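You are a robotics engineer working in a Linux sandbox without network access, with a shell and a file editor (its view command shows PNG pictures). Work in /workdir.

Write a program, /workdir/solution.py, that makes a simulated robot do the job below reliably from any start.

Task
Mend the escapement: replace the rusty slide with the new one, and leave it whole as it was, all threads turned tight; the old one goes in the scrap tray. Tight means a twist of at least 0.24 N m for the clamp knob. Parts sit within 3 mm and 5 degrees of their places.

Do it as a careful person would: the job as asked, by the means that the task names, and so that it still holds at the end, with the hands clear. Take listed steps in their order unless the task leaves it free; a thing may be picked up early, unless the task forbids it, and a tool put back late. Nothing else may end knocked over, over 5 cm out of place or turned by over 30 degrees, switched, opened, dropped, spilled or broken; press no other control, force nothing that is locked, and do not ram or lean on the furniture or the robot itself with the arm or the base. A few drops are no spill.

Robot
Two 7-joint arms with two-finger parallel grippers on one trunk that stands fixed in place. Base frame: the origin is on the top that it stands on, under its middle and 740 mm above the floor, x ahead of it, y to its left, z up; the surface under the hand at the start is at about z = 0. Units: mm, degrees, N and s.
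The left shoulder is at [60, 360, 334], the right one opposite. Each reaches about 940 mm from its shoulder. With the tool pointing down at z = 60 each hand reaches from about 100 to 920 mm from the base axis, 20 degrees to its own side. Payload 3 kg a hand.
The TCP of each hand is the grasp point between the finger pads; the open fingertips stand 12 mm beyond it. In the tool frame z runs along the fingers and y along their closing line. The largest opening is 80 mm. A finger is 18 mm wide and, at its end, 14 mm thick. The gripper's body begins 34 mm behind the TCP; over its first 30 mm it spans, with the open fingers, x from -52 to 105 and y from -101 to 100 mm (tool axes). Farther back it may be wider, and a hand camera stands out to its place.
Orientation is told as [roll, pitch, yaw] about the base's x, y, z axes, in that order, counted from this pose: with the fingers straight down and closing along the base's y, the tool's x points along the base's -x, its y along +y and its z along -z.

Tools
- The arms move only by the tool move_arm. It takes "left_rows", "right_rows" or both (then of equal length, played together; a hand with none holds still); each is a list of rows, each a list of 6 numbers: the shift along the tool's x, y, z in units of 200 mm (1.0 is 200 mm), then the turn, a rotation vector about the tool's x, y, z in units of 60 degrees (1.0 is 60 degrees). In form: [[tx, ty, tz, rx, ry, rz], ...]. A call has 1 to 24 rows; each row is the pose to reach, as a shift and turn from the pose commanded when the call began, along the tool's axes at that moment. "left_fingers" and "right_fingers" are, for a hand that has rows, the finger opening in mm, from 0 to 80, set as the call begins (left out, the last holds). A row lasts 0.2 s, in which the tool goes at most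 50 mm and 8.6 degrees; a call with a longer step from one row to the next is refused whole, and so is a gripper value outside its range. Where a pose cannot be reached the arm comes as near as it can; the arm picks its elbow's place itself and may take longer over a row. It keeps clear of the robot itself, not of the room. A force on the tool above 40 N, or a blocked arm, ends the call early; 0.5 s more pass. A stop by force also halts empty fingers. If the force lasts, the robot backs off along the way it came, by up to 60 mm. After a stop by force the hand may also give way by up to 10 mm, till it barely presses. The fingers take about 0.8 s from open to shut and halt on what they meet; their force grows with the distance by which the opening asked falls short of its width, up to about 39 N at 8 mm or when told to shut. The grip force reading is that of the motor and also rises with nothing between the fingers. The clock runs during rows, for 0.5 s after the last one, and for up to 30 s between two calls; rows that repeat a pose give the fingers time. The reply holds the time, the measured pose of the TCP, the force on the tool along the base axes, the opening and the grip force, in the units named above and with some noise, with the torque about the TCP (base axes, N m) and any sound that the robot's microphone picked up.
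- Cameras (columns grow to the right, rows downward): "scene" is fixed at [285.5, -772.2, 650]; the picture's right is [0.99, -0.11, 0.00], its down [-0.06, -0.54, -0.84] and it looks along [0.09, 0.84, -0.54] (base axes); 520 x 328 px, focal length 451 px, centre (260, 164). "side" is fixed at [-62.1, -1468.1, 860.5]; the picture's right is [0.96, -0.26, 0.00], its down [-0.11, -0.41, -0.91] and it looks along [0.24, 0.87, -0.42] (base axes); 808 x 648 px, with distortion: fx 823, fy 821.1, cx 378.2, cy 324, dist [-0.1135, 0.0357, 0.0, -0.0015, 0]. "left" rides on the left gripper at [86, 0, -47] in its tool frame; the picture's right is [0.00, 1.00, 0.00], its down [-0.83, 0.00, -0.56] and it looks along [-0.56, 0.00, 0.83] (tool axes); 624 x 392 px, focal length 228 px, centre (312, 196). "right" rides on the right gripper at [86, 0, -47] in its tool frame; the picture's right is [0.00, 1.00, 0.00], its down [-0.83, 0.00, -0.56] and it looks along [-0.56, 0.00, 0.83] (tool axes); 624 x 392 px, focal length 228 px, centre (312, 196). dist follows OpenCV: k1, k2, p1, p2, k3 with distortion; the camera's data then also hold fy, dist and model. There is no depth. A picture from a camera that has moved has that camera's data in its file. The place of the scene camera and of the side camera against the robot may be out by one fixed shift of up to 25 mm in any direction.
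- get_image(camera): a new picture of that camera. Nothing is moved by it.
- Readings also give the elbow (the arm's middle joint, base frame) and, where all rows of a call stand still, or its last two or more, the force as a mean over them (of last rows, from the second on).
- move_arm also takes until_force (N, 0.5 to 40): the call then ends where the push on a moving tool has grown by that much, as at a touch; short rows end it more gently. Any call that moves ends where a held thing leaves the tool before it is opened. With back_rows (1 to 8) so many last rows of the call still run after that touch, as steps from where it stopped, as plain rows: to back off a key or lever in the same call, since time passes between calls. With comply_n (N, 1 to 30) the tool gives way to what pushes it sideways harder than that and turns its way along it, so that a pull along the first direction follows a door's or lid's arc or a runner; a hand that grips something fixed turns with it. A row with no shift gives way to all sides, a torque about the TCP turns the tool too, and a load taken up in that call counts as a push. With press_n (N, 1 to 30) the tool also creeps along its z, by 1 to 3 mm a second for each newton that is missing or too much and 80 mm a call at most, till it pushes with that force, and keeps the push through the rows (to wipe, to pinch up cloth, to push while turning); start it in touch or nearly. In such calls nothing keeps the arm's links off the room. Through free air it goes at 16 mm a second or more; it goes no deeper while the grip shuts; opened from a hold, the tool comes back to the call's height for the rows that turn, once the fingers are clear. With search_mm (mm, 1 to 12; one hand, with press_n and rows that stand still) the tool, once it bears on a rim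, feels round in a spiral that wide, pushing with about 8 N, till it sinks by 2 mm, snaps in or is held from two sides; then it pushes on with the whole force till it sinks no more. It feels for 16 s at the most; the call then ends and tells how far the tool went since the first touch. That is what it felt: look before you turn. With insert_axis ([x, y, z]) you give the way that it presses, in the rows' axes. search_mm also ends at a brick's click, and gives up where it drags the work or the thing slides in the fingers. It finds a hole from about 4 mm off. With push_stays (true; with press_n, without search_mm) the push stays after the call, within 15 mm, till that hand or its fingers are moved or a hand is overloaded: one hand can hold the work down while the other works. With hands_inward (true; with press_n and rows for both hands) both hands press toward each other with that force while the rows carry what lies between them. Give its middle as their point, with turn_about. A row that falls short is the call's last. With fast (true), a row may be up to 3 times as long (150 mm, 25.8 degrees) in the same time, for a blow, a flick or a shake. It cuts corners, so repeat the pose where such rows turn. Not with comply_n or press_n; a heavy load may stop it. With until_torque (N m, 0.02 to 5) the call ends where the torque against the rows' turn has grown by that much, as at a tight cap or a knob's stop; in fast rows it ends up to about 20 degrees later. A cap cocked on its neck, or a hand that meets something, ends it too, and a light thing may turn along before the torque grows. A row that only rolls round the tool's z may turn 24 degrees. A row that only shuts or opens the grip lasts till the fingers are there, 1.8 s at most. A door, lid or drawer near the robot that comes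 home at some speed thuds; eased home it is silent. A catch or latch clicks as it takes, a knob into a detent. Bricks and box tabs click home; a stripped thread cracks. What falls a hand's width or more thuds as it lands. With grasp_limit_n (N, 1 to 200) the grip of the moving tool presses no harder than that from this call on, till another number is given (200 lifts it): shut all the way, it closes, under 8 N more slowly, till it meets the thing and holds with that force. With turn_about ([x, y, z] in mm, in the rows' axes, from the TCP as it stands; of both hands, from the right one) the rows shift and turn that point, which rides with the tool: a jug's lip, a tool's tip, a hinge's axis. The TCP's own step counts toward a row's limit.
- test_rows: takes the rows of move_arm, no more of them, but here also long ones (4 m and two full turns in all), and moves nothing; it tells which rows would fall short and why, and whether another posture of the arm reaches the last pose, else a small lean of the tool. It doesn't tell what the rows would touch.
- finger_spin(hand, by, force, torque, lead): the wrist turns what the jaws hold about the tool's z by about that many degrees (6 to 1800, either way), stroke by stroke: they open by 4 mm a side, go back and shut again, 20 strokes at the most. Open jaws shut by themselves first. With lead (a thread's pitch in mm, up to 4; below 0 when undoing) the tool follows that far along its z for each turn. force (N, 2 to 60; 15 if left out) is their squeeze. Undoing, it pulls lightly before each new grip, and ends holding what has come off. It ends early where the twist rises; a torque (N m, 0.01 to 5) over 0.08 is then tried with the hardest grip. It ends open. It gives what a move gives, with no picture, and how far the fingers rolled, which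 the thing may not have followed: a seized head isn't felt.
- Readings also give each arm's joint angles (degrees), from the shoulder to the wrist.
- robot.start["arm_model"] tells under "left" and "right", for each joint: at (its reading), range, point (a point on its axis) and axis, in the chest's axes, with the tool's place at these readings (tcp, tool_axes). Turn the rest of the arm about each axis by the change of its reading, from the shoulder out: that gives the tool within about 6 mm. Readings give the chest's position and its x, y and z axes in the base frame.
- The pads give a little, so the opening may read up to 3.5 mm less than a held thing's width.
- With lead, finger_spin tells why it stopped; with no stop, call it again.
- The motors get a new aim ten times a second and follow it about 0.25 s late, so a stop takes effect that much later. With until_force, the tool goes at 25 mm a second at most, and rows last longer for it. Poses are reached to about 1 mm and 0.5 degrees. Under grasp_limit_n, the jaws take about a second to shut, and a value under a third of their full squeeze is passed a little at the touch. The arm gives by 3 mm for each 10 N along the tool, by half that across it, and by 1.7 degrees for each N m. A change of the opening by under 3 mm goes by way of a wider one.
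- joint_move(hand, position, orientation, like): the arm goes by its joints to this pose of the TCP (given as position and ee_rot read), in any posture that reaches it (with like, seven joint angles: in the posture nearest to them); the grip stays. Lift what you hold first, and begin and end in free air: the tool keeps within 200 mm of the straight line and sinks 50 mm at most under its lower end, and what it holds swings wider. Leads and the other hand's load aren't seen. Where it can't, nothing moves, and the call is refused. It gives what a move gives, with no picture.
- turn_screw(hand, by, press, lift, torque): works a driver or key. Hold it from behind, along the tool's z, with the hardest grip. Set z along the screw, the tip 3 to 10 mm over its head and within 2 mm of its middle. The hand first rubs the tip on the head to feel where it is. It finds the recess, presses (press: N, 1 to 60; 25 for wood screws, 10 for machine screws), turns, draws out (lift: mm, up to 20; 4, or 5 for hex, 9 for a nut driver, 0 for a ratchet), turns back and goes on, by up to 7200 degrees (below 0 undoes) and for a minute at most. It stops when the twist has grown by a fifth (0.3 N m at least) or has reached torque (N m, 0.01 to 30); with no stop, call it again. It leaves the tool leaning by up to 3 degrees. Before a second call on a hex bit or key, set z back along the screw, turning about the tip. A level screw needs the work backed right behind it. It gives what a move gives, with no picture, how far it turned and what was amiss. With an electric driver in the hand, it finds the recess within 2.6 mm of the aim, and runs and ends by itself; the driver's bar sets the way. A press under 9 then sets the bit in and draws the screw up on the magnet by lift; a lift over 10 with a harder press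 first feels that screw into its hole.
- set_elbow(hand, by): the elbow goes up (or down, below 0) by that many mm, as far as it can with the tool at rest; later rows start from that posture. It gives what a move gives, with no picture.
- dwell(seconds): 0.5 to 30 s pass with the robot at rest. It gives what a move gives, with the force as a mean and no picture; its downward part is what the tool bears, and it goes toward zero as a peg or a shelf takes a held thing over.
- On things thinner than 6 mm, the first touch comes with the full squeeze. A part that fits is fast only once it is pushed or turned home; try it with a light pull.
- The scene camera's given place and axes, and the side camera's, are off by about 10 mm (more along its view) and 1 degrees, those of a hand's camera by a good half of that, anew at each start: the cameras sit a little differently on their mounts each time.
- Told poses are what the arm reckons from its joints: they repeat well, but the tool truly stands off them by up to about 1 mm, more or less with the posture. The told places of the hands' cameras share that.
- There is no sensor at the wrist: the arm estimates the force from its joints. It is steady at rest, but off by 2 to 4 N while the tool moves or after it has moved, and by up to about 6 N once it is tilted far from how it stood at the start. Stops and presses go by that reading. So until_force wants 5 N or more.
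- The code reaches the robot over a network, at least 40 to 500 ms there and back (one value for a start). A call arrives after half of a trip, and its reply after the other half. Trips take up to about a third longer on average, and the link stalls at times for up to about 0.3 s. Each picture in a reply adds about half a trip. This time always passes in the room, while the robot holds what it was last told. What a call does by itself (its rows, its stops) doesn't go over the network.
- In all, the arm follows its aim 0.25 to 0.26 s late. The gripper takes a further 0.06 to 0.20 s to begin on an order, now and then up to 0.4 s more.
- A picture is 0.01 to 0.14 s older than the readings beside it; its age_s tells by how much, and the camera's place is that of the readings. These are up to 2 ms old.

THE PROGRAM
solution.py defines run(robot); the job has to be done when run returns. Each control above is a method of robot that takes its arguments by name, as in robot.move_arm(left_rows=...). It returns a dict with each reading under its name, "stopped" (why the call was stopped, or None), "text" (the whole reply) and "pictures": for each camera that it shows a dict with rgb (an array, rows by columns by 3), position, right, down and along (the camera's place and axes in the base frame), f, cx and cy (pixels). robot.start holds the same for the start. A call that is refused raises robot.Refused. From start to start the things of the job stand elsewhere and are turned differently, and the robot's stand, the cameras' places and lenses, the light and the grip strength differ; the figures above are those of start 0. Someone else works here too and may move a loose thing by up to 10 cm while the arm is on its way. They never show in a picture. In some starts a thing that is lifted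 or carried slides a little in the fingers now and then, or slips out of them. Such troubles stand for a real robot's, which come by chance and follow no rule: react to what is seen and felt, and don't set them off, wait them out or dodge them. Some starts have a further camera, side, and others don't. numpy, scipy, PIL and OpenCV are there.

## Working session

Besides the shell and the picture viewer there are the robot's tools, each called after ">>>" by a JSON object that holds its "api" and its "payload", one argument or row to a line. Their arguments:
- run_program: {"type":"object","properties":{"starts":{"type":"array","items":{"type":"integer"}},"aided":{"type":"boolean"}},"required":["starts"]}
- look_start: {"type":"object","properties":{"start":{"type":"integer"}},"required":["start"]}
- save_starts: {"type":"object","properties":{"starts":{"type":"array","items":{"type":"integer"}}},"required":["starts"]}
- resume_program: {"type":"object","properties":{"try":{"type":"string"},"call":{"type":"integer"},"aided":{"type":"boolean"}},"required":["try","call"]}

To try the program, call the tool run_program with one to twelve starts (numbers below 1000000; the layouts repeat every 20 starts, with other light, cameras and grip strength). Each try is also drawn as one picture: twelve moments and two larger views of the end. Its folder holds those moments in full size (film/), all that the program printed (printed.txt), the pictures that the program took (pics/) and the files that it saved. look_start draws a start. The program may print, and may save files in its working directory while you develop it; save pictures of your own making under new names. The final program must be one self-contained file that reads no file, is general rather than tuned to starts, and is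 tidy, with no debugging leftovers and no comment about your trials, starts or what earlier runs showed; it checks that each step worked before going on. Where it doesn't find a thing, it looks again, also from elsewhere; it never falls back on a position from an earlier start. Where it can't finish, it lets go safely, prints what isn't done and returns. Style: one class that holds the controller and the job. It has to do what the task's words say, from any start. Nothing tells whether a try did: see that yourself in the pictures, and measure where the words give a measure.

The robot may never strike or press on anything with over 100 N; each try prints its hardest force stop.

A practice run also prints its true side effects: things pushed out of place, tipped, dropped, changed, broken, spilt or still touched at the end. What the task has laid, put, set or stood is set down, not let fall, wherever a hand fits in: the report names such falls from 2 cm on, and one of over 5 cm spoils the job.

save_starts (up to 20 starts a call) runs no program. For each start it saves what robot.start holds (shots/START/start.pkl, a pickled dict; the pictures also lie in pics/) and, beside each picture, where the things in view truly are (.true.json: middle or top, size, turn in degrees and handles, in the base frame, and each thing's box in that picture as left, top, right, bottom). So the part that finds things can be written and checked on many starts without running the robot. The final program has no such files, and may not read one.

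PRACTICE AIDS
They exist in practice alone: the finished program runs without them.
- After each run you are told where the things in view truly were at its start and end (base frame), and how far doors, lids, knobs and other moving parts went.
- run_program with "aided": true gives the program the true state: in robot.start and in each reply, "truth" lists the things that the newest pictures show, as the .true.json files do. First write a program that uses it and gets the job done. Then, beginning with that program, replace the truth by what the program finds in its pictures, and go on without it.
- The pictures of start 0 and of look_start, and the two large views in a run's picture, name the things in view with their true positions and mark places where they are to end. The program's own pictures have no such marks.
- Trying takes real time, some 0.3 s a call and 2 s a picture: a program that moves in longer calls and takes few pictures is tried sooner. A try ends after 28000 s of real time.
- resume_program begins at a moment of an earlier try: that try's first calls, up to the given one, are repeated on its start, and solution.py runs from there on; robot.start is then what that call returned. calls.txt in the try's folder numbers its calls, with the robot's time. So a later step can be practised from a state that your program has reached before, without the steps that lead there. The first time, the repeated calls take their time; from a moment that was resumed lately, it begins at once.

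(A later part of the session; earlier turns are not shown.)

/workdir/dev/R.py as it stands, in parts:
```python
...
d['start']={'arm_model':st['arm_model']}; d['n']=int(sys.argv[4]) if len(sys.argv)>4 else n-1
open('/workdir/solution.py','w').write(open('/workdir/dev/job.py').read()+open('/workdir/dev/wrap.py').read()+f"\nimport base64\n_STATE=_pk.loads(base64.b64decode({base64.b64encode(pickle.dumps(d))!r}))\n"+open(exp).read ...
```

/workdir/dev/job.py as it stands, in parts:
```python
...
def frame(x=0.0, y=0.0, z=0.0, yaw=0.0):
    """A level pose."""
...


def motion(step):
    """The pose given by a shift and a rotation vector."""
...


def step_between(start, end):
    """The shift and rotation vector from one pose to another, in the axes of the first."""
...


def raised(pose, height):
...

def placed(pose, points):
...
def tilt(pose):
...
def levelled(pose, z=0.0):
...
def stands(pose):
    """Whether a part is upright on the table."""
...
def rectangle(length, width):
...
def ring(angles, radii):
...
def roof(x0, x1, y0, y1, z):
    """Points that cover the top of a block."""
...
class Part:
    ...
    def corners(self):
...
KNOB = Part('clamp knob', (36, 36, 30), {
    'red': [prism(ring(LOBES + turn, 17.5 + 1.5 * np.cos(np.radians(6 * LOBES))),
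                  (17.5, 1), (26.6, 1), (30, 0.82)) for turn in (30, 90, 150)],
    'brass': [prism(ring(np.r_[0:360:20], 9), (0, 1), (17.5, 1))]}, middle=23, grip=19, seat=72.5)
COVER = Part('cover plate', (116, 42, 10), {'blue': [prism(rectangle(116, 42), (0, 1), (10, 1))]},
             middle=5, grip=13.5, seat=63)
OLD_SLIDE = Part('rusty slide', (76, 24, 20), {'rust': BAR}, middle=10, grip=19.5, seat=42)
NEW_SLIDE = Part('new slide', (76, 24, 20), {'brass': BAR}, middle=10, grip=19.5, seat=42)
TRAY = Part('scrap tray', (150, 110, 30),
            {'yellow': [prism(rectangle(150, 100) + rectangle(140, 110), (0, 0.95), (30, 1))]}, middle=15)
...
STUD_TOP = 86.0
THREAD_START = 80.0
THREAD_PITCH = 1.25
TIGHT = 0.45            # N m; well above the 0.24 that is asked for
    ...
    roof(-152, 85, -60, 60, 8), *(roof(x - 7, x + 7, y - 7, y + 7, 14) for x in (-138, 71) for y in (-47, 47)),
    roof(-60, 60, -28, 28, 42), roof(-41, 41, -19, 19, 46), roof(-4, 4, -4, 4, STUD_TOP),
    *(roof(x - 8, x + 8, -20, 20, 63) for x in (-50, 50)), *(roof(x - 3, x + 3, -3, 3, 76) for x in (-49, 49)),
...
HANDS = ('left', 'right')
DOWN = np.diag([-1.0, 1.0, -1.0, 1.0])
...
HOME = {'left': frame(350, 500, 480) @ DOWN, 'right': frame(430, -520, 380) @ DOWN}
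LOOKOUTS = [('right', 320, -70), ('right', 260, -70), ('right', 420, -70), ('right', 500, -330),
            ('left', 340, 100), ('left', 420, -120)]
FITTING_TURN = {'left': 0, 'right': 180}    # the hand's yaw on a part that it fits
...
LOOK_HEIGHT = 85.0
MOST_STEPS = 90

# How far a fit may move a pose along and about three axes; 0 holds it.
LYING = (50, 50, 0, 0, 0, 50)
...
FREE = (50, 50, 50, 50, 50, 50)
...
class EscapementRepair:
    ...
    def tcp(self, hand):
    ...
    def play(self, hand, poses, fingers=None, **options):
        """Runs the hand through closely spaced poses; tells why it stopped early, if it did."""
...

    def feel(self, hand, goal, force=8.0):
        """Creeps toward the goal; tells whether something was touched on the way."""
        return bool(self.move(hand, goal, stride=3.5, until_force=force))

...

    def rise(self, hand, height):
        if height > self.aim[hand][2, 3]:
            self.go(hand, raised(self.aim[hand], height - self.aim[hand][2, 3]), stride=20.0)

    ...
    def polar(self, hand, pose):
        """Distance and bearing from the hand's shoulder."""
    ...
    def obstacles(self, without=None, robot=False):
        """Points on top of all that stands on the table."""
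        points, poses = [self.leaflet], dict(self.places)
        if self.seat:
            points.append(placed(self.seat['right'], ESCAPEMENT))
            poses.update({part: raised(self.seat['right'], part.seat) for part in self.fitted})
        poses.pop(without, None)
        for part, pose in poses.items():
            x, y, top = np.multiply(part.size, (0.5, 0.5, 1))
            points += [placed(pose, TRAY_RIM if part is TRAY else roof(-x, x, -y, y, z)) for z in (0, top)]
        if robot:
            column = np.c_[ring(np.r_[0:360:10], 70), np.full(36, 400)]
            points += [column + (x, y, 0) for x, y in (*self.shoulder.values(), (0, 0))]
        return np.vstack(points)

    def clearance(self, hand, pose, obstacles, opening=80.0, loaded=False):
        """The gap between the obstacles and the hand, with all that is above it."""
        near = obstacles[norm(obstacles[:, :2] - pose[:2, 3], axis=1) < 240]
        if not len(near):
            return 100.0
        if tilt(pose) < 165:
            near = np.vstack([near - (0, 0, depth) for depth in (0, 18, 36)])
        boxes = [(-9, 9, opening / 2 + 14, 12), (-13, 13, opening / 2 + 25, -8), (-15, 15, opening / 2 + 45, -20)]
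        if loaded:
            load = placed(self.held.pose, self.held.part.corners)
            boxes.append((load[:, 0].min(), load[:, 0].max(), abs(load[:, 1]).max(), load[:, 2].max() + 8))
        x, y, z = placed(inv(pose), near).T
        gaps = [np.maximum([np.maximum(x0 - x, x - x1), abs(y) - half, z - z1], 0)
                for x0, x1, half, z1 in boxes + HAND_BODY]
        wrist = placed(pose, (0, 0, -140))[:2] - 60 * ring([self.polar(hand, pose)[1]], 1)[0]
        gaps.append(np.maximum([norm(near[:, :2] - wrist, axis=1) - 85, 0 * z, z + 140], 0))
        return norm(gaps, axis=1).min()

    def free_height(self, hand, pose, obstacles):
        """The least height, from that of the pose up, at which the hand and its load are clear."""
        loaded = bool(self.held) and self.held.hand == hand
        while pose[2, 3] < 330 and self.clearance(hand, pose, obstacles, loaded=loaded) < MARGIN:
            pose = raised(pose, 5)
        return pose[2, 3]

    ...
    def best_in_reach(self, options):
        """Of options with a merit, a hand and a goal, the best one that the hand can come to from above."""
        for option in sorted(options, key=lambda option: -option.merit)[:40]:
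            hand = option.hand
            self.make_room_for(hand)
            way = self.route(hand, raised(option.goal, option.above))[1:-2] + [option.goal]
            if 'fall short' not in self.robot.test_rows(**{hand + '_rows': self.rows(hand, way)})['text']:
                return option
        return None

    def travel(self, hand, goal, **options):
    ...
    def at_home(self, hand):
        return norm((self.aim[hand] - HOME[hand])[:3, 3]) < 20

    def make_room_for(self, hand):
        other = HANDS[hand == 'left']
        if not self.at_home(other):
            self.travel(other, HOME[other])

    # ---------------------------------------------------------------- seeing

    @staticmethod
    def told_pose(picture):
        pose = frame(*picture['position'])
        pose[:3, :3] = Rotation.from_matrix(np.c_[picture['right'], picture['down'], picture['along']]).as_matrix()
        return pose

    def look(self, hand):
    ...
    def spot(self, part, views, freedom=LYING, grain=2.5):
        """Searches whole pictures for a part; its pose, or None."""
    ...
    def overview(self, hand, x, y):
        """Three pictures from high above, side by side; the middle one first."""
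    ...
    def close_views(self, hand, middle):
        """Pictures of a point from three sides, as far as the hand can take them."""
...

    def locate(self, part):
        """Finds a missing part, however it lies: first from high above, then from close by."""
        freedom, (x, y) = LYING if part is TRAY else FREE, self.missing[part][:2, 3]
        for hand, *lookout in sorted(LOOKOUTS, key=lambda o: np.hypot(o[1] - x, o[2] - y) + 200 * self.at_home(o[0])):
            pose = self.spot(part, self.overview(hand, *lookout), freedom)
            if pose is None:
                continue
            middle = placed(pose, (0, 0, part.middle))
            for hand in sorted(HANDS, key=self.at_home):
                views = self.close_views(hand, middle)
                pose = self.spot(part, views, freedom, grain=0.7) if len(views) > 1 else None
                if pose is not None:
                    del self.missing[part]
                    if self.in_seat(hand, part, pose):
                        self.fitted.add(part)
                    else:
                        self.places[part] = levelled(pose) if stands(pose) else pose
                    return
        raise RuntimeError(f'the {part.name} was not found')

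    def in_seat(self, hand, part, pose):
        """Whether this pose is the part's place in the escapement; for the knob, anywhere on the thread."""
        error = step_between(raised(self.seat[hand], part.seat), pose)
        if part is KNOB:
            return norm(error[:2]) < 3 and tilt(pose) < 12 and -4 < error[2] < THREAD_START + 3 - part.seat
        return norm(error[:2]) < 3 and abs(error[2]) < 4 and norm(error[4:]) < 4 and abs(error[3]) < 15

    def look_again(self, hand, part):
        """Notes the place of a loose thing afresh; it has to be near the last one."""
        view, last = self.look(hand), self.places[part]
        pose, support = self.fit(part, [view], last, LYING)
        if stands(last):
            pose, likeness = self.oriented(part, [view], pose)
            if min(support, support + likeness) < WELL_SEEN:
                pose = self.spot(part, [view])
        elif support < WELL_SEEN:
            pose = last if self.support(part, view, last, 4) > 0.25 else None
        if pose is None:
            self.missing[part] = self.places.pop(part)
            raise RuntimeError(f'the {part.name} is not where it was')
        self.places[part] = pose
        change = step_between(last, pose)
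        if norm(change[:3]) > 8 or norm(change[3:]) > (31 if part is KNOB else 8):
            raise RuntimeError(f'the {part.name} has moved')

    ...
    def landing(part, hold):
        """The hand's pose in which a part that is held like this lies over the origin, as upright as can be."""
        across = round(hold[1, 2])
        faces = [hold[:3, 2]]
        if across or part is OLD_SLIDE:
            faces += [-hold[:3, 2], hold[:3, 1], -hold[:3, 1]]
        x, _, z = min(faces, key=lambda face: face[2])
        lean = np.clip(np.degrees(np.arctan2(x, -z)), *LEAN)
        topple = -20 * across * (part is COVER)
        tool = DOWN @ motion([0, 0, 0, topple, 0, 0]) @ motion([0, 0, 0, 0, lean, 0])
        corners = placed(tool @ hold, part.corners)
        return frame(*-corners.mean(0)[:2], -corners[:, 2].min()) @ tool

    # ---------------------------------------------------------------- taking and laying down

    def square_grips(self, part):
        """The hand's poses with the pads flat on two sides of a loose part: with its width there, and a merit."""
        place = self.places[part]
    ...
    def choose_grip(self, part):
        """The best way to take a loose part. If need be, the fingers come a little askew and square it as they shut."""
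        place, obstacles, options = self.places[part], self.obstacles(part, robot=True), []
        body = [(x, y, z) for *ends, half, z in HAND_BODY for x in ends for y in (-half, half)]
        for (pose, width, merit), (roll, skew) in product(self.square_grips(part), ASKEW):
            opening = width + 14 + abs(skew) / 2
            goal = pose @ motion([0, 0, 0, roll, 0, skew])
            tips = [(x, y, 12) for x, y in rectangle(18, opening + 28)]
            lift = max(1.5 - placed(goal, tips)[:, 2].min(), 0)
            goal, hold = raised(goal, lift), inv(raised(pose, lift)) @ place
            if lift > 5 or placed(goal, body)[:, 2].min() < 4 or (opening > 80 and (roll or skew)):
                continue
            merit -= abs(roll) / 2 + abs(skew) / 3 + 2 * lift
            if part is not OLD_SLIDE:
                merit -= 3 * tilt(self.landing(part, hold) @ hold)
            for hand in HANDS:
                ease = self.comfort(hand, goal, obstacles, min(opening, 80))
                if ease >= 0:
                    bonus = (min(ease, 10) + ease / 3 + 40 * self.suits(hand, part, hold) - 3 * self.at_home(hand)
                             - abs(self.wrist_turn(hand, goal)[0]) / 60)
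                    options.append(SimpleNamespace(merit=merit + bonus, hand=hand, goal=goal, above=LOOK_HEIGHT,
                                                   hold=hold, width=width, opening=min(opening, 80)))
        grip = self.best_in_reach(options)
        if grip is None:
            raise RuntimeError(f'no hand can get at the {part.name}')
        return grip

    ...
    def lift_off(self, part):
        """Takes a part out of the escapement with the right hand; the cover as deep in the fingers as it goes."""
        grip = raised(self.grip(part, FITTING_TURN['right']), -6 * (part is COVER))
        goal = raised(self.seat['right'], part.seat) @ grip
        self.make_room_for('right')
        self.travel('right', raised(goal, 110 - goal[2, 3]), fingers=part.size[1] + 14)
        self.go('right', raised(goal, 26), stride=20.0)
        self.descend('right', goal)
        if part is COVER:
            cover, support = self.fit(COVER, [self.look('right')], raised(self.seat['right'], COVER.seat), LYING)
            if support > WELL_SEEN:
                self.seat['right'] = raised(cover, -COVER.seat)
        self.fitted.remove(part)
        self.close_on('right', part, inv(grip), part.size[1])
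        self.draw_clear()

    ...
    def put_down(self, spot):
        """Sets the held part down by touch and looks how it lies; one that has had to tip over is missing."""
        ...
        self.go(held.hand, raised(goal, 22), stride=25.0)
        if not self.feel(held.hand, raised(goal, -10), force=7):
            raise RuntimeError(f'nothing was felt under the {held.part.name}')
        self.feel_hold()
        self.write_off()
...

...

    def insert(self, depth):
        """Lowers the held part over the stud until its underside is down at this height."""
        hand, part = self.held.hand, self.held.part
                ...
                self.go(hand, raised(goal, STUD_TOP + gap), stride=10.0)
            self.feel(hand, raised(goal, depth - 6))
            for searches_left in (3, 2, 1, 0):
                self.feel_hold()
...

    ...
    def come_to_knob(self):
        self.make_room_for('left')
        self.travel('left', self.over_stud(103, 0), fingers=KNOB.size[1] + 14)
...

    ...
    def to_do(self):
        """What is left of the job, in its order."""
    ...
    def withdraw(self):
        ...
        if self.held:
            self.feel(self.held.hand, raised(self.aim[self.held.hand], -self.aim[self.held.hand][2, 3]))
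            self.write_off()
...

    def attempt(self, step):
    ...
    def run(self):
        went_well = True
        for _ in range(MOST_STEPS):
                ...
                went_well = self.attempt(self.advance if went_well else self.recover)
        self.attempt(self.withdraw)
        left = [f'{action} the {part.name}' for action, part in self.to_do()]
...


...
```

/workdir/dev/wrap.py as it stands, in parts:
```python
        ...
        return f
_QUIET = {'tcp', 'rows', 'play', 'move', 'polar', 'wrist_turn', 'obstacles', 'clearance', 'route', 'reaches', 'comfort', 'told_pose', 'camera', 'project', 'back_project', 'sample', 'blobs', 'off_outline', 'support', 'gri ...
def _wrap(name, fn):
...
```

```bash
cd /workdir/dev && cat > ed.py <<'E'
"""tiny edit helper"""
P='/workdir/dev/job.py'
s=open(P).read()
def rep(a,b,new):
    global s
    i=s.index(a); j=s.index(b,i); s=s[:i]+new+s[j:]
def sub(a,new,n=1):
    global s
    assert s.count(a)==n,(a,s.count(a)); s=s.replace(a,new)
def save(): open(P,'w').write(s); compile(s,P,'exec')
E
python3 - <<'E'
from ed import *
sub("middle=10, grip=19.5, seat=42","middle=10, grip=17, seat=42",2)
sub("roof(-41, 41, -19, 19, 46)","roof(-41, 41, -19, 19, 50)")
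sub("THREAD_START = 80.0\n","OVER_RAILS = 63.7       # the lowest TCP at which the fingertips clear the slide's guide rails\nTHREAD_START = 80.0\n")
rep("    def feel(","    def rise(",'''    def feel(self, hand, goal, beyond=0.0, force=8.0):
        """Creeps down to the goal, slowest at the end, and a little beyond; tells whether something was touched."""
        here = self.aim[hand]
        step = step_between(here, goal)
        length = max(norm(step[:3]), norm(step[3:]), 1)
        to_go = np.r_[np.arange(length - 3.5, 4.5, -3.5), np.linspace(min(3, length), -beyond, int(beyond / 1.5) + 3)]
        return bool(self.play(hand, [here @ motion(step * (1 - rest / length)) for rest in to_go], until_force=force))

    def descend(self, hand, goal):
        """Creeps down to the goal, which has to be reached."""
        if self.feel(hand, goal, force=10) and self.tcp(hand)[2, 3] > goal[2, 3] + 2.5:
            raise RuntimeError(f'the {hand} hand was stopped on its way down')

''')
sub("np.full(36, 400)","np.full(36, 140)")
rep("        wrist = placed(pose, (0, 0, -140))","    def free_height(",'''        wrist = placed(pose, (0, 0, -140))
        inward, aside, up = placed(inv(frame(*wrist, self.polar(hand, pose)[1] + 180)), near).T
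        gaps.append(np.maximum([-40 - inward, abs(aside) - 80, 0.6 * np.maximum(inward - 140, 0) - up], 0))
        return norm(gaps, axis=1).min()

''')
sub("axis=1) < 240]","axis=1) < 300]")
sub('''        """The gap between the obstacles and the hand, with all that is above it."""''','''        """The gap between the obstacles and the hand, the wrist and the forearm."""''')
sub('''            self.make_room_for(hand)
            way = self.route''','''            self.turn_to(hand, option.goal)
            way = self.route''')
rep("    def make_room_for(","    # ---------------------------------------------------------------- seeing",'''    def turn_to(self, hand, goal):
        """Sends the other hand home. If this one is free and its arm twisted away from the goal, swings it round."""
        other = HANDS[hand == 'left']
        if not self.at_home(other):
            self.travel(other, HOME[other])
        shoulder, _, twist = self.state[hand + '_joint angles'][:3]
        bearing = self.polar(hand, goal)[1]
        facing = bearing * np.sign(self.model[hand]['axis'][0][2])
        high = self.aim[hand][2, 3] > 370
        if self.held or not (abs(twist) > 75 or (high and abs(facing - shoulder) > 35)):
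            return
        if not high:
            self.travel(hand, HOME[hand])
        self.state.update(self.robot.joint_move(
            hand=hand, position=[*(self.shoulder[hand] + ring([bearing], 480)[0]).tolist(), 430.0],
            orientation=[0.0, 0.0, float(bearing)], like=[float(facing), 0.0, 0.0, 120.0, 0.0, 70.0, 0.0]))
        self.aim[hand] = self.tcp(hand)

''')
sub('''        self.make_room_for(hand)
        views = []
        for shift in (-90, 0, 90) if hand == 'right' else (90, 0, -90):
''','''        self.turn_to(hand, frame(x, y))
        views = []
        for shift in (-90, 0, 90):
''')
sub('''        self.make_room_for(hand)
        side = 1''','''        self.turn_to(hand, seat)
        side = 1''')
sub("self.make_room_for('right')","self.turn_to('right', goal)")
sub("self.make_room_for('left')","self.turn_to('left', self.seat['left'])")
rep("    def locate(","    def look_again(",'''    def locate(self, part):
        """Finds a missing part, however it lies: first from high above, then from close by."""
        freedom, last = LYING if part is TRAY else FREE, self.missing[part][:2, 3]
        for lookout in sorted(LOOKOUTS, key=lambda stand: norm(last - stand[1:]) + 200 * self.at_home(stand[0])):
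            views = self.overview(*lookout)
            self.refresh_places(views)
            rough = self.spot(part, views, freedom)
            for hand in sorted(HANDS, key=self.at_home) if rough is not None else ():
                views = self.close_views(hand, placed(rough, (0, 0, part.middle)))
                pose = self.spot(part, views, freedom, grain=0.7) if len(views) > 1 else None
                if pose is None:
                    continue
                del self.missing[part]
                if self.in_seat(hand, part, pose):
                    self.fitted.add(part)
                else:
                    self.places[part] = levelled(pose) if stands(pose) else pose
                return
        raise RuntimeError(f'the {part.name} was not found')

    def refresh_places(self, views):
        """Notes where things stand that have been pushed or moved since they were last seen."""
        for part, last in self.places.items():
            pose = self.spot(part, views) if stands(last) else None
            if pose is not None and norm((pose - last)[:2, 3]) > 7:
                self.places[part] = pose

    def in_seat(self, hand, part, pose):
        """Whether this pose is the part's place in the escapement; for the knob, anywhere on the thread."""
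        error = step_between(raised(self.seat[hand], part.seat + part.middle), pose @ frame(z=part.middle))
        if part is KNOB:
            return norm(error[:2]) < 4 and tilt(pose) < 15 and -4 < error[2] < THREAD_START + 3 - part.seat
        return norm(error[:2]) < 6 and abs(error[2]) < 4.5 and norm(error[4:]) < 5 and abs(error[3]) < 25

''')
sub('''        corners = placed(tool @ hold, part.corners)
        return frame(*-corners.mean(0)[:2], -corners[:, 2].min()) @ tool
''','''        corners = placed(tool @ hold, part.corners)
        return frame(*-corners.mean(0)[:2], -corners[:, 2].min()) @ tool

    @staticmethod
    def tip_height(pose, opening):
        return placed(pose, [(x, y, 12) for x, y in rectangle(18, opening + 28)])[:, 2].min()
''')
sub('''            tips = [(x, y, 12) for x, y in rectangle(18, opening + 28)]
            lift = max(1.5 - placed(goal, tips)[:, 2].min(), 0)
''','''            lift = max(1.5 - self.tip_height(goal, opening), 0)
''')
sub('''        grip = self.best_in_reach(options)
        if grip is None:
''','''        grip = self.best_in_reach(options)
        if grip is None:
            self.missing[part] = self.places.pop(part)
''')
sub('''        """Takes a part out of the escapement with the right hand; the cover as deep in the fingers as it goes."""
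        grip = raised(self.grip(part, FITTING_TURN['right']), -6 * (part is COVER))
''','''        """Takes a part out of the escapement with the right hand, as deep in the fingers as there is room for."""
        grip = frame(z=max(OVER_RAILS - part.seat, 7.5), yaw=FITTING_TURN['right']) @ DOWN
''')
sub('''        if not self.feel(held.hand, raised(goal, -10), force=7):
            raise RuntimeError(f'nothing was felt under the {held.part.name}')
''','''        spare = min(self.tip_height(goal, held.opening) - spot[2, 3] - 1.5, 10)
        if not self.feel(held.hand, raised(goal, max(-spare, 0)), max(spare, 0), force=7) and spare == 10:
            raise RuntimeError(f'nothing was felt under the {held.part.name}')
''')
sub('''            self.feel(hand, raised(goal, depth - 6))
''','''            depth = max(seat, OVER_RAILS - goal[2, 3])
            self.feel(hand, raised(goal, depth), beyond=min(goal[2, 3] + depth - OVER_RAILS, 6))
''')
sub('''    def insert(self, depth):
        """Lowers the held part over the stud until its underside is down at this height."""''','''    def insert(self, seat):
        """Lowers the held part over the stud until its underside is at this height, or the fingers are at the rails."""''')
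sub("self.feel(self.held.hand, raised(self.aim[self.held.hand], -self.aim[self.held.hand][2, 3]))","self.feel(self.held.hand, raised(self.aim[self.held.hand], 14 - self.aim[self.held.hand][2, 3]))")
rep("        went_well = True","        self.attempt(self.withdraw)",'''        setbacks = 0
        for _ in range(MOST_STEPS):
            if self.to_do() and setbacks < MOST_SETBACKS and not self.attempt(self.advance):
                setbacks += 1
                self.attempt(self.recover)
''')
sub("MOST_STEPS = 90\n","MOST_STEPS = 70\nMOST_SETBACKS = 20\n")
save()
E
sed -i "s/'make_room_for'/'turn_to', 'tip_height'/" wrap.py; grep -n make_room job.py; ./mk
```

```text
(no output)
```

```bash
cd /workdir; wc -l dev/job.py dev/wrap.py; cat dev/mk; cat dev/L
```

```text
 1185 dev/job.py
   92 dev/wrap.py
 1277 total
#!/bin/bash
# mk [p max]: dev solution.py; with p, the test rig lets go of carried parts
cd /workdir; cat dev/job.py dev/wrap.py > solution.py; [ -n "$1" ] && echo "_DROP = ($1, $2)" >> solution.py; python3 -c "import ast;ast.parse(open('solution.py').read())"
#!/bin/bash
# L run start from to [t]: compact log between sim times
awk -v a=$3 -v b=$4 '$1+0>=a && $1+0<=b' /workdir/runs/$1_start$2/log.txt | { if [ "$5" = t ]; then cat; else grep -v -e ' truth ' -e ' fit '; fi; } | grep -v -e '> let_go' -e '> close_on' -e '> see_' -e '> feel' -e '< feel' | sed "s/'grasp_limit_n'/gl/; s/'[a-z]*_fingers'/f/; s/stopped in row/r/; s/the commanded pose.*//; s/the force on the tool changed.*/force/; s/  */ /g; s/, /,/g; s/\.0,/,/g" | cut -c1-${W:-200}
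```

```bash
cd /workdir; sed -n 1,420p dev/job.py
```

```text
"""Mend the escapement: exchange its rusty slide for the new one.

Lengths are in mm, angles in degrees, and poses are 4 x 4 matrices in the base frame.
A part's frame lies in the middle of its underside, with x along its length. The seat
frame lies on the table under the escapement's stud, with x away from the cylinder.
"""

from dataclasses import dataclass
from itertools import product
from types import SimpleNamespace

import cv2
import numpy as np
from numpy.linalg import inv, norm
from scipy import ndimage
from scipy.optimize import least_squares
from scipy.spatial.transform import Rotation


def frame(x=0.0, y=0.0, z=0.0, yaw=0.0):
    """A level pose."""
    c, s = np.cos(np.radians(yaw)), np.sin(np.radians(yaw))
    return np.array([[c, -s, 0, x], [s, c, 0, y], [0, 0, 1, z], [0, 0, 0, 1.0]])


def motion(step):
    """The pose given by a shift and a rotation vector."""
    pose = np.eye(4)
    pose[:3, :3] = cv2.Rodrigues(np.radians(np.array(step[3:], float)))[0]
    pose[:3, 3] = step[:3]
    return pose


def step_between(start, end):
    """The shift and rotation vector from one pose to another, in the axes of the first."""
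    change = inv(start) @ end
    return np.r_[change[:3, 3], Rotation.from_matrix(change[:3, :3]).as_rotvec(degrees=True)]


def raised(pose, height):
    return frame(z=height) @ pose


def placed(pose, points):
    return np.asarray(points, float) @ pose[:3, :3].T + pose[:3, 3]


def heading(pose):
    return np.degrees(np.arctan2(-pose[0, 1], pose[1, 1]))


def wrapped(angle):
    return (angle + 180) % 360 - 180


def tilt(pose):
    return np.degrees(np.arccos(np.clip(pose[2, 2], -1, 1)))


def levelled(pose, z=0.0):
    return frame(*pose[:2, 3], z, np.degrees(np.arctan2(pose[1, 0], pose[0, 0])))


def stands(pose):
    """Whether a part is upright on the table."""
    return tilt(pose) < 12 and abs(pose[2, 3]) < 5


def prism(outline, *levels):
    """The corners of a convex solid: an outline repeated at each (height, scale)."""
    return np.array([(x * scale, y * scale, z) for z, scale in levels for x, y in outline])


def rectangle(length, width):
    return [(x * length / 2, y * width / 2) for x in (-1, 1) for y in (-1, 1)]


def ring(angles, radii):
    return np.c_[np.cos(np.radians(angles)) * radii, np.sin(np.radians(angles)) * radii]


def roof(x0, x1, y0, y1, z):
    """Points that cover the top of a block."""
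    return np.array([(x, y, z) for x in np.linspace(x0, x1, int((x1 - x0) / 8) + 2)
                     for y in np.linspace(y0, y1, int((y1 - y0) / 8) + 2)])


@dataclass(frozen=True, eq=False)
class Part:
    name: str
    size: tuple         # length, width, height
    solids: dict        # for each of its colours, the convex pieces that have it
    middle: float       # height of the middle of the piece that is gripped
    grip: float = 0.0   # height of the TCP over its underside
    seat: float = 0.0   # height of its underside in the escapement

    @property
    def colour(self):
        return next(iter(self.solids))

    @property
    def corners(self):
        return np.vstack([piece for pieces in self.solids.values() for piece in pieces])

    def turned(self, turn):
        """The change of its pose by a rotation vector about its middle."""
        return frame(z=self.middle) @ motion((0, 0, 0, *turn)) @ frame(z=-self.middle)


LOBES = np.r_[-30:31:10, 150:211:10]
BAR = [prism(rectangle(76, 24), (0, 1), (20, 1))]
KNOB = Part('clamp knob', (36, 36, 30), {
    'red': [prism(ring(LOBES + turn, 17.5 + 1.5 * np.cos(np.radians(6 * LOBES))),
                  (17.5, 1), (26.6, 1), (30, 0.82)) for turn in (30, 90, 150)],
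    'brass': [prism(ring(np.r_[0:360:20], 9), (0, 1), (17.5, 1))]}, middle=23, grip=19, seat=72.5)
COVER = Part('cover plate', (116, 42, 10), {'blue': [prism(rectangle(116, 42), (0, 1), (10, 1))]},
             middle=5, grip=13.5, seat=63)
OLD_SLIDE = Part('rusty slide', (76, 24, 20), {'rust': BAR}, middle=10, grip=17, seat=42)
NEW_SLIDE = Part('new slide', (76, 24, 20), {'brass': BAR}, middle=10, grip=17, seat=42)
TRAY = Part('scrap tray', (150, 110, 30),
            {'yellow': [prism(rectangle(150, 100) + rectangle(140, 110), (0, 0.95), (30, 1))]}, middle=15)

TRAY_FLOOR = 4.0
TRAY_RIM = np.vstack([roof(-75, 75, y, y + 5, 30) for y in (-55, 50)]
                     + [roof(x, x + 5, -55, 55, 30) for x in (-75, 70)])
CYLINDER_CAPS = np.array([[-74.6, 0.0, 63.0], [-112.6, 0.0, 63.0]])
STUD_TOP = 86.0
OVER_RAILS = 63.7       # the lowest TCP at which the fingertips clear the slide's guide rails
THREAD_START = 80.0
THREAD_PITCH = 1.25
TIGHT = 0.45            # N m; well above the 0.24 that is asked for
ESCAPEMENT = np.vstack([
    roof(-152, 85, -60, 60, 8), *(roof(x - 7, x + 7, y - 7, y + 7, 14) for x in (-138, 71) for y in (-47, 47)),
    roof(-60, 60, -28, 28, 42), roof(-41, 41, -19, 19, 50), roof(-4, 4, -4, 4, STUD_TOP),
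    *(roof(x - 8, x + 8, -20, 20, 63) for x in (-50, 50)), *(roof(x - 3, x + 3, -3, 3, 76) for x in (-49, 49)),
    roof(-135, -58, -16, 16, 65), roof(17, 35, 27, 56, 45), roof(32, 48, -57, -28, 30)])
LEAFLET_SIZE = (200.0, 440.0, 270.0)

HANDS = ('left', 'right')
DOWN = np.diag([-1.0, 1.0, -1.0, 1.0])
GAZE = motion([0, 0, 0, 0, 20, 0]) @ DOWN   # leans the hand so that its camera looks down more steeply
HOME = {'left': frame(350, 500, 480) @ DOWN, 'right': frame(430, -520, 380) @ DOWN}
LOOKOUTS = [('right', 320, -70), ('right', 260, -70), ('right', 420, -70), ('right', 500, -330),
            ('left', 340, 100), ('left', 420, -120)]
FITTING_TURN = {'left': 0, 'right': 180}    # the hand's yaw on a part that it fits
HAND_BODY = [(-52, 40, 101, -34), (0, 105, 45, -32)]    # in tool axes: from x, to x, half width, z of the underside
LEAN = (-21.0, 42.0)        # how far the hand can lean about its closing line with the fingers at the table
ASKEW = [(0, 0), (10, 0), (-10, 0), (0, 20), (0, -20)]  # rolls and turns off a square grip
STROKE = (-120.0, 60.0)     # the hand's yaw on the escapement at both ends of a stroke on the knob
MARGIN = 10.0
CARRY_HEIGHT = 70.0
LOOK_HEIGHT = 85.0
MOST_STEPS = 70
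MOST_SETBACKS = 20

# How far a fit may move a pose along and about three axes; 0 holds it.
LYING = (50, 50, 0, 0, 0, 50)
LEVEL = (50, 50, 20, 0, 0, 50)
FREE = (50, 50, 50, 50, 50, 50)
HELD = (10, 1.5, 10, 1, 10, 1)
WELL_SEEN = 0.6


class EscapementRepair:
    """Takes the escapement apart, swaps the slides and puts it together again.

    A step that goes wrong raises RuntimeError. The hands are then got clear, what is missing is
    looked for, and the job goes on from the state that it is in.
    """

    def __init__(self, robot):
        self.robot = robot
        self.state = dict(robot.start)
        self.aim = {hand: self.tcp(hand) for hand in HANDS}
        self.mount = {}
        self.camera_error = {hand: np.eye(4) for hand in HANDS}
        self.model = robot.start['arm_model']
        self.shoulder = {hand: np.array(self.model[hand]['point'][0][:2]) for hand in HANDS}
        self.seat = {}
        self.leaflet = np.empty((0, 3))
        self.fitted = {KNOB, COVER, OLD_SLIDE}
        self.places = {}    # the poses of loose things
        self.missing = {}   # the last known poses of things that have to be looked for
        self.held = None
        self.scrapped = False
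        self.tight = False

    # ---------------------------------------------------------------- moving

    def tcp(self, hand):
        pose = frame(*self.state[hand + '_position'])
        pose[:3, :3] = Rotation.from_euler('xyz', self.state[hand + '_ee_rot'], degrees=True).as_matrix()
        return pose @ DOWN

    def rows(self, hand, poses):
        """The rows that lead through these poses, with turns of over 180 degrees kept whole."""
        rows = [np.zeros(6)]
        for pose in poses:
            step = step_between(self.aim[hand], pose)
            if step[3:] @ rows[-1][3:] < 0 and norm(step[3:] - rows[-1][3:]) > 180:
                step[3:] *= 1 - 360 / norm(step[3:])
            rows.append(step)
        return [(step / (200, 200, 200, 60, 60, 60)).tolist() for step in rows[1:]]

    def play(self, hand, poses, fingers=None, **options):
        """Runs the hand through closely spaced poses; tells why it stopped early, if it did."""
        if fingers is not None:
            options[hand + '_fingers'] = float(fingers)
        for first in range(0, len(poses), 24):
            batch = poses[first:first + 24]
            self.state.update(self.robot.move_arm(**{hand + '_rows': self.rows(hand, batch)}, **options))
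            error = step_between(batch[-1], self.tcp(hand))
            if self.state['stopped'] or norm(error[:3]) > 9 or norm(error[3:]) > 5:
                self.aim[hand] = self.tcp(hand)
                return self.state['stopped'] or 'out of reach'
            self.aim[hand] = batch[-1]
        return None

    def move(self, hand, *goals, stride=45.0, swing=8.0, **options):
        """Goes straight from goal to goal; tells why it stopped early, if it did."""
        poses, here = [], self.aim[hand]
        for goal in goals:
            step = step_between(here, goal)
            count = int(max(norm(step[:3]) / stride, norm(step[3:]) / swing)) + 1
            poses += [here @ motion(step * (i + 1) / count) for i in range(count)]
            here = goal
        return self.play(hand, poses, **options)

    def go(self, hand, *goals, **options):
        """A move through free air, which has to arrive. The next one makes up for a share of its error."""
        stopped = self.move(hand, *goals, goals[-1], **options)
        if stopped:
            raise RuntimeError(f'the {hand} hand did not arrive ({stopped})')
        self.aim[hand] = goals[-1] @ motion(0.4 * step_between(goals[-1], self.tcp(hand)))

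    def feel(self, hand, goal, beyond=0.0, force=8.0):
        """Creeps down to the goal, slowest at the end, and a little beyond; tells whether something was touched."""
        here = self.aim[hand]
        step = step_between(here, goal)
        length = max(norm(step[:3]), norm(step[3:]), 1)
        to_go = np.r_[np.arange(length - 3.5, 4.5, -3.5), np.linspace(min(3, length), -beyond, int(beyond / 1.5) + 3)]
        return bool(self.play(hand, [here @ motion(step * (1 - rest / length)) for rest in to_go], until_force=force))

    def descend(self, hand, goal):
        """Creeps down to the goal, which has to be reached."""
        if self.feel(hand, goal, force=10) and self.tcp(hand)[2, 3] > goal[2, 3] + 2.5:
            raise RuntimeError(f'the {hand} hand was stopped on its way down')

    def rise(self, hand, height):
        if height > self.aim[hand][2, 3]:
            self.go(hand, raised(self.aim[hand], height - self.aim[hand][2, 3]), stride=20.0)

    def set_fingers(self, hand, opening, force=200.0):
        self.play(hand, [self.aim[hand]], fingers=opening, grasp_limit_n=force)

    # ---------------------------------------------------------------- planning

    def polar(self, hand, pose):
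        """Distance and bearing from the hand's shoulder."""
        x, y = pose[:2, 3] - self.shoulder[hand]
        return np.hypot(x, y), np.degrees(np.arctan2(y, x))

    def wrist_turn(self, hand, goal):
        """The change of yaw to the goal that suits the last joint, and the room left to that joint."""
        low, high = self.model[hand]['range'][-1]
        sense = np.sign(self.model[hand]['axis'][-1][2])
        sweep = self.polar(hand, goal)[1] - self.polar(hand, self.aim[hand])[1]
        middle = sweep + sense * ((low + high) / 2 - self.state[hand + '_joint angles'][-1])
        off_middle = wrapped(heading(goal) - heading(self.aim[hand]) - middle)
        return middle + off_middle, (high - low) / 2 - abs(off_middle)

    def obstacles(self, without=None, robot=False):
        """Points on top of all that stands on the table."""
        points, poses = [self.leaflet], dict(self.places)
        if self.seat:
            points.append(placed(self.seat['right'], ESCAPEMENT))
            poses.update({part: raised(self.seat['right'], part.seat) for part in self.fitted})
        poses.pop(without, None)
        for part, pose in poses.items():
            x, y, top = np.multiply(part.size, (0.5, 0.5, 1))
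            points += [placed(pose, TRAY_RIM if part is TRAY else roof(-x, x, -y, y, z)) for z in (0, top)]
        if robot:
            column = np.c_[ring(np.r_[0:360:10], 70), np.full(36, 140)]
            points += [column + (x, y, 0) for x, y in (*self.shoulder.values(), (0, 0))]
        return np.vstack(points)

    def clearance(self, hand, pose, obstacles, opening=80.0, loaded=False):
        """The gap between the obstacles and the hand, the wrist and the forearm."""
        near = obstacles[norm(obstacles[:, :2] - pose[:2, 3], axis=1) < 300]
        if not len(near):
            return 100.0
        if tilt(pose) < 165:
            near = np.vstack([near - (0, 0, depth) for depth in (0, 18, 36)])
        boxes = [(-9, 9, opening / 2 + 14, 12), (-13, 13, opening / 2 + 25, -8), (-15, 15, opening / 2 + 45, -20)]
        if loaded:
            load = placed(self.held.pose, self.held.part.corners)
            boxes.append((load[:, 0].min(), load[:, 0].max(), abs(load[:, 1]).max(), load[:, 2].max() + 8))
        x, y, z = placed(inv(pose), near).T
        gaps = [np.maximum([np.maximum(x0 - x, x - x1), abs(y) - half, z - z1], 0)
                for x0, x1, half, z1 in boxes + HAND_BODY]
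        wrist = placed(pose, (0, 0, -140))
        inward, aside, up = placed(inv(frame(*wrist, self.polar(hand, pose)[1] + 180)), near).T
        gaps.append(np.maximum([-40 - inward, abs(aside) - 80, 0.6 * np.maximum(inward - 140, 0) - up], 0))
        return norm(gaps, axis=1).min()

    def free_height(self, hand, pose, obstacles):
        """The least height, from that of the pose up, at which the hand and its load are clear."""
        loaded = bool(self.held) and self.held.hand == hand
        while pose[2, 3] < 330 and self.clearance(hand, pose, obstacles, loaded=loaded) < MARGIN:
            pose = raised(pose, 5)
        return pose[2, 3]

    def route(self, hand, goal):
        """Way points to the goal that keep off the shoulder and over the obstacles; a part is carried low."""
        here = self.aim[hand]
        turn = self.wrist_turn(hand, goal)[0]
        lean = step_between(frame(yaw=turn) @ here, goal) * (0, 0, 0, 1, 1, 1)
        least = min(self.polar(hand, here)[0], self.polar(hand, goal)[0], 380)
        count = min(int(max(norm((goal - here)[:2, 3]) / 40, abs(turn) / 15)) + 1, 20)
        way = []
        for share in np.linspace(0, 1, count + 1):
            reach = (here + share * (goal - here))[:2, 3] - self.shoulder[hand]
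            pose = frame(yaw=share * turn) @ here @ motion(share * lean)
            pose[:3, 3] = (*(self.shoulder[hand] + reach * max(least / norm(reach), 1)), 0)
            way.append(pose)
        obstacles = self.obstacles()
        climb = 2 * np.linspace(0, norm((goal - here)[:2, 3]), len(way))
        heights = np.minimum(here[2, 3] + climb, goal[2, 3] + climb[::-1])
        heights = np.clip(heights, CARRY_HEIGHT, CARRY_HEIGHT if self.held else max(here[2, 3], goal[2, 3], 100))
        heights = np.array([self.free_height(hand, raised(pose, z), obstacles) for pose, z in zip(way, heights)])
        heights[[0, -1]] = np.maximum(heights[[0, -1]], (here[2, 3], goal[2, 3]))
        way = [raised(pose, height) for pose, height in zip(way, ndimage.maximum_filter1d(heights, 3))]
        return [way[0], *way, way[-1], goal]

    def comfort(self, hand, goal, obstacles, opening, loaded=False):
        """How well the hand can stand at the goal; below zero it can't."""
        radius = self.polar(hand, goal)[0]
        ease = min(self.wrist_turn(hand, goal)[1] - 5, radius - 295, (820 - radius) / 3, 30)
        return ease if ease < 0 else min(ease, self.clearance(hand, goal, obstacles, opening, loaded) - 3)

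    def best_in_reach(self, options):
        """Of options with a merit, a hand and a goal, the best one that the hand can come to from above."""
        for option in sorted(options, key=lambda option: -option.merit)[:40]:
            hand = option.hand
            self.turn_to(hand, option.goal)
            way = self.route(hand, raised(option.goal, option.above))[1:-2] + [option.goal]
            if 'fall short' not in self.robot.test_rows(**{hand + '_rows': self.rows(hand, way)})['text']:
                return option
        return None

    def travel(self, hand, goal, **options):
        self.go(hand, *self.route(hand, goal), stride=35.0 if self.held else 48.0, **options)

    def at_home(self, hand):
        return norm((self.aim[hand] - HOME[hand])[:3, 3]) < 20

    def turn_to(self, hand, goal):
        """Sends the other hand home. If this one is free and its arm twisted away from the goal, swings it round."""
        other = HANDS[hand == 'left']
        if not self.at_home(other):
            self.travel(other, HOME[other])
        shoulder, _, twist = self.state[hand + '_joint angles'][:3]
        bearing = self.polar(hand, goal)[1]
        facing = bearing * np.sign(self.model[hand]['axis'][0][2])
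        high = self.aim[hand][2, 3] > 370
        if self.held or not (abs(twist) > 75 or (high and abs(facing - shoulder) > 35)):
            return
        if not high:
            self.travel(hand, HOME[hand])
        self.state.update(self.robot.joint_move(
            hand=hand, position=[*(self.shoulder[hand] + ring([bearing], 480)[0]).tolist(), 430.0],
            orientation=[0.0, 0.0, float(bearing)], like=[float(facing), 0.0, 0.0, 120.0, 0.0, 70.0, 0.0]))
        self.aim[hand] = self.tcp(hand)

    # ---------------------------------------------------------------- seeing

    @staticmethod
    def told_pose(picture):
        pose = frame(*picture['position'])
        pose[:3, :3] = Rotation.from_matrix(np.c_[picture['right'], picture['down'], picture['along']]).as_matrix()
        return pose

    def look(self, hand):
        """A new picture from the hand's camera, with a mask and a strength for each colour."""
        picture = self.robot.get_image(camera=hand)['pictures'][hand]
        r, g, b = cv2.split(cv2.GaussianBlur(np.asarray(picture['rgb'], np.float32), (0, 0), 0.7) + 6)
        glare = np.maximum(np.minimum(r, g) - max(200, np.percentile(g, 80) + 25), 0)
        r, b = r / np.median(r / g), b / np.median(b / g)
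        u, v = np.log(r / g), np.log(b / g)
        colours = {
            'blue': ((v - u > 0.45) & (v > 0.18), b - r),
            'red': ((u > 0.3) & (v > -0.3 * u - 0.02), r - g),
            'rust': ((u > 0.22) & (u < 0.8) & (v < -0.4 * u) & (u + 0.7 * v > 0), r - 1.3 * g + 0.3 * b),
            'brass': (((v < -0.33) & (u > 0.02) & (u + 0.7 * v < 0)) | (glare > 10),
                      np.maximum((r + g) / 2 - b, 0) + 2 * glare),
            'yellow': ((v < -1.0) & (u < 0.5), g - b)}
        return SimpleNamespace(hand=hand, told=self.told_pose(picture), focal=picture['f'], grey=g,
                               centre=np.array([picture['cx'], picture['cy']]) - 0.5, colours=colours, blobs={})

    def camera(self, view):
        return view.told @ self.camera_error[view.hand]

    def project(self, view, points):
        camera = self.camera(view)
        local = (points - camera[:3, 3]) @ camera[:3, :3]
        return local[:, :2] / np.maximum(local[:, 2:], 5) * view.focal + view.centre

    def back_project(self, view, pixels, height):
        camera = self.camera(view)
        rays = np.c_[(pixels - view.centre) / view.focal, np.ones(len(pixels))] @ camera[:3, :3].T
        return camera[:3, 3] + rays * ((height - camera[2, 3]) / np.minimum(rays[:, 2], -0.05))[:, None]

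    def sample(self, view, image, points):
        return ndimage.map_coordinates(np.float32(image), self.project(view, points).T[::-1], order=1)

    @staticmethod
    def blobs(view, colour):
        """The outer edge of each patch of a colour, to a fraction of a pixel."""
        if colour not in view.blobs:
            mask, strength = view.colours[colour]
```

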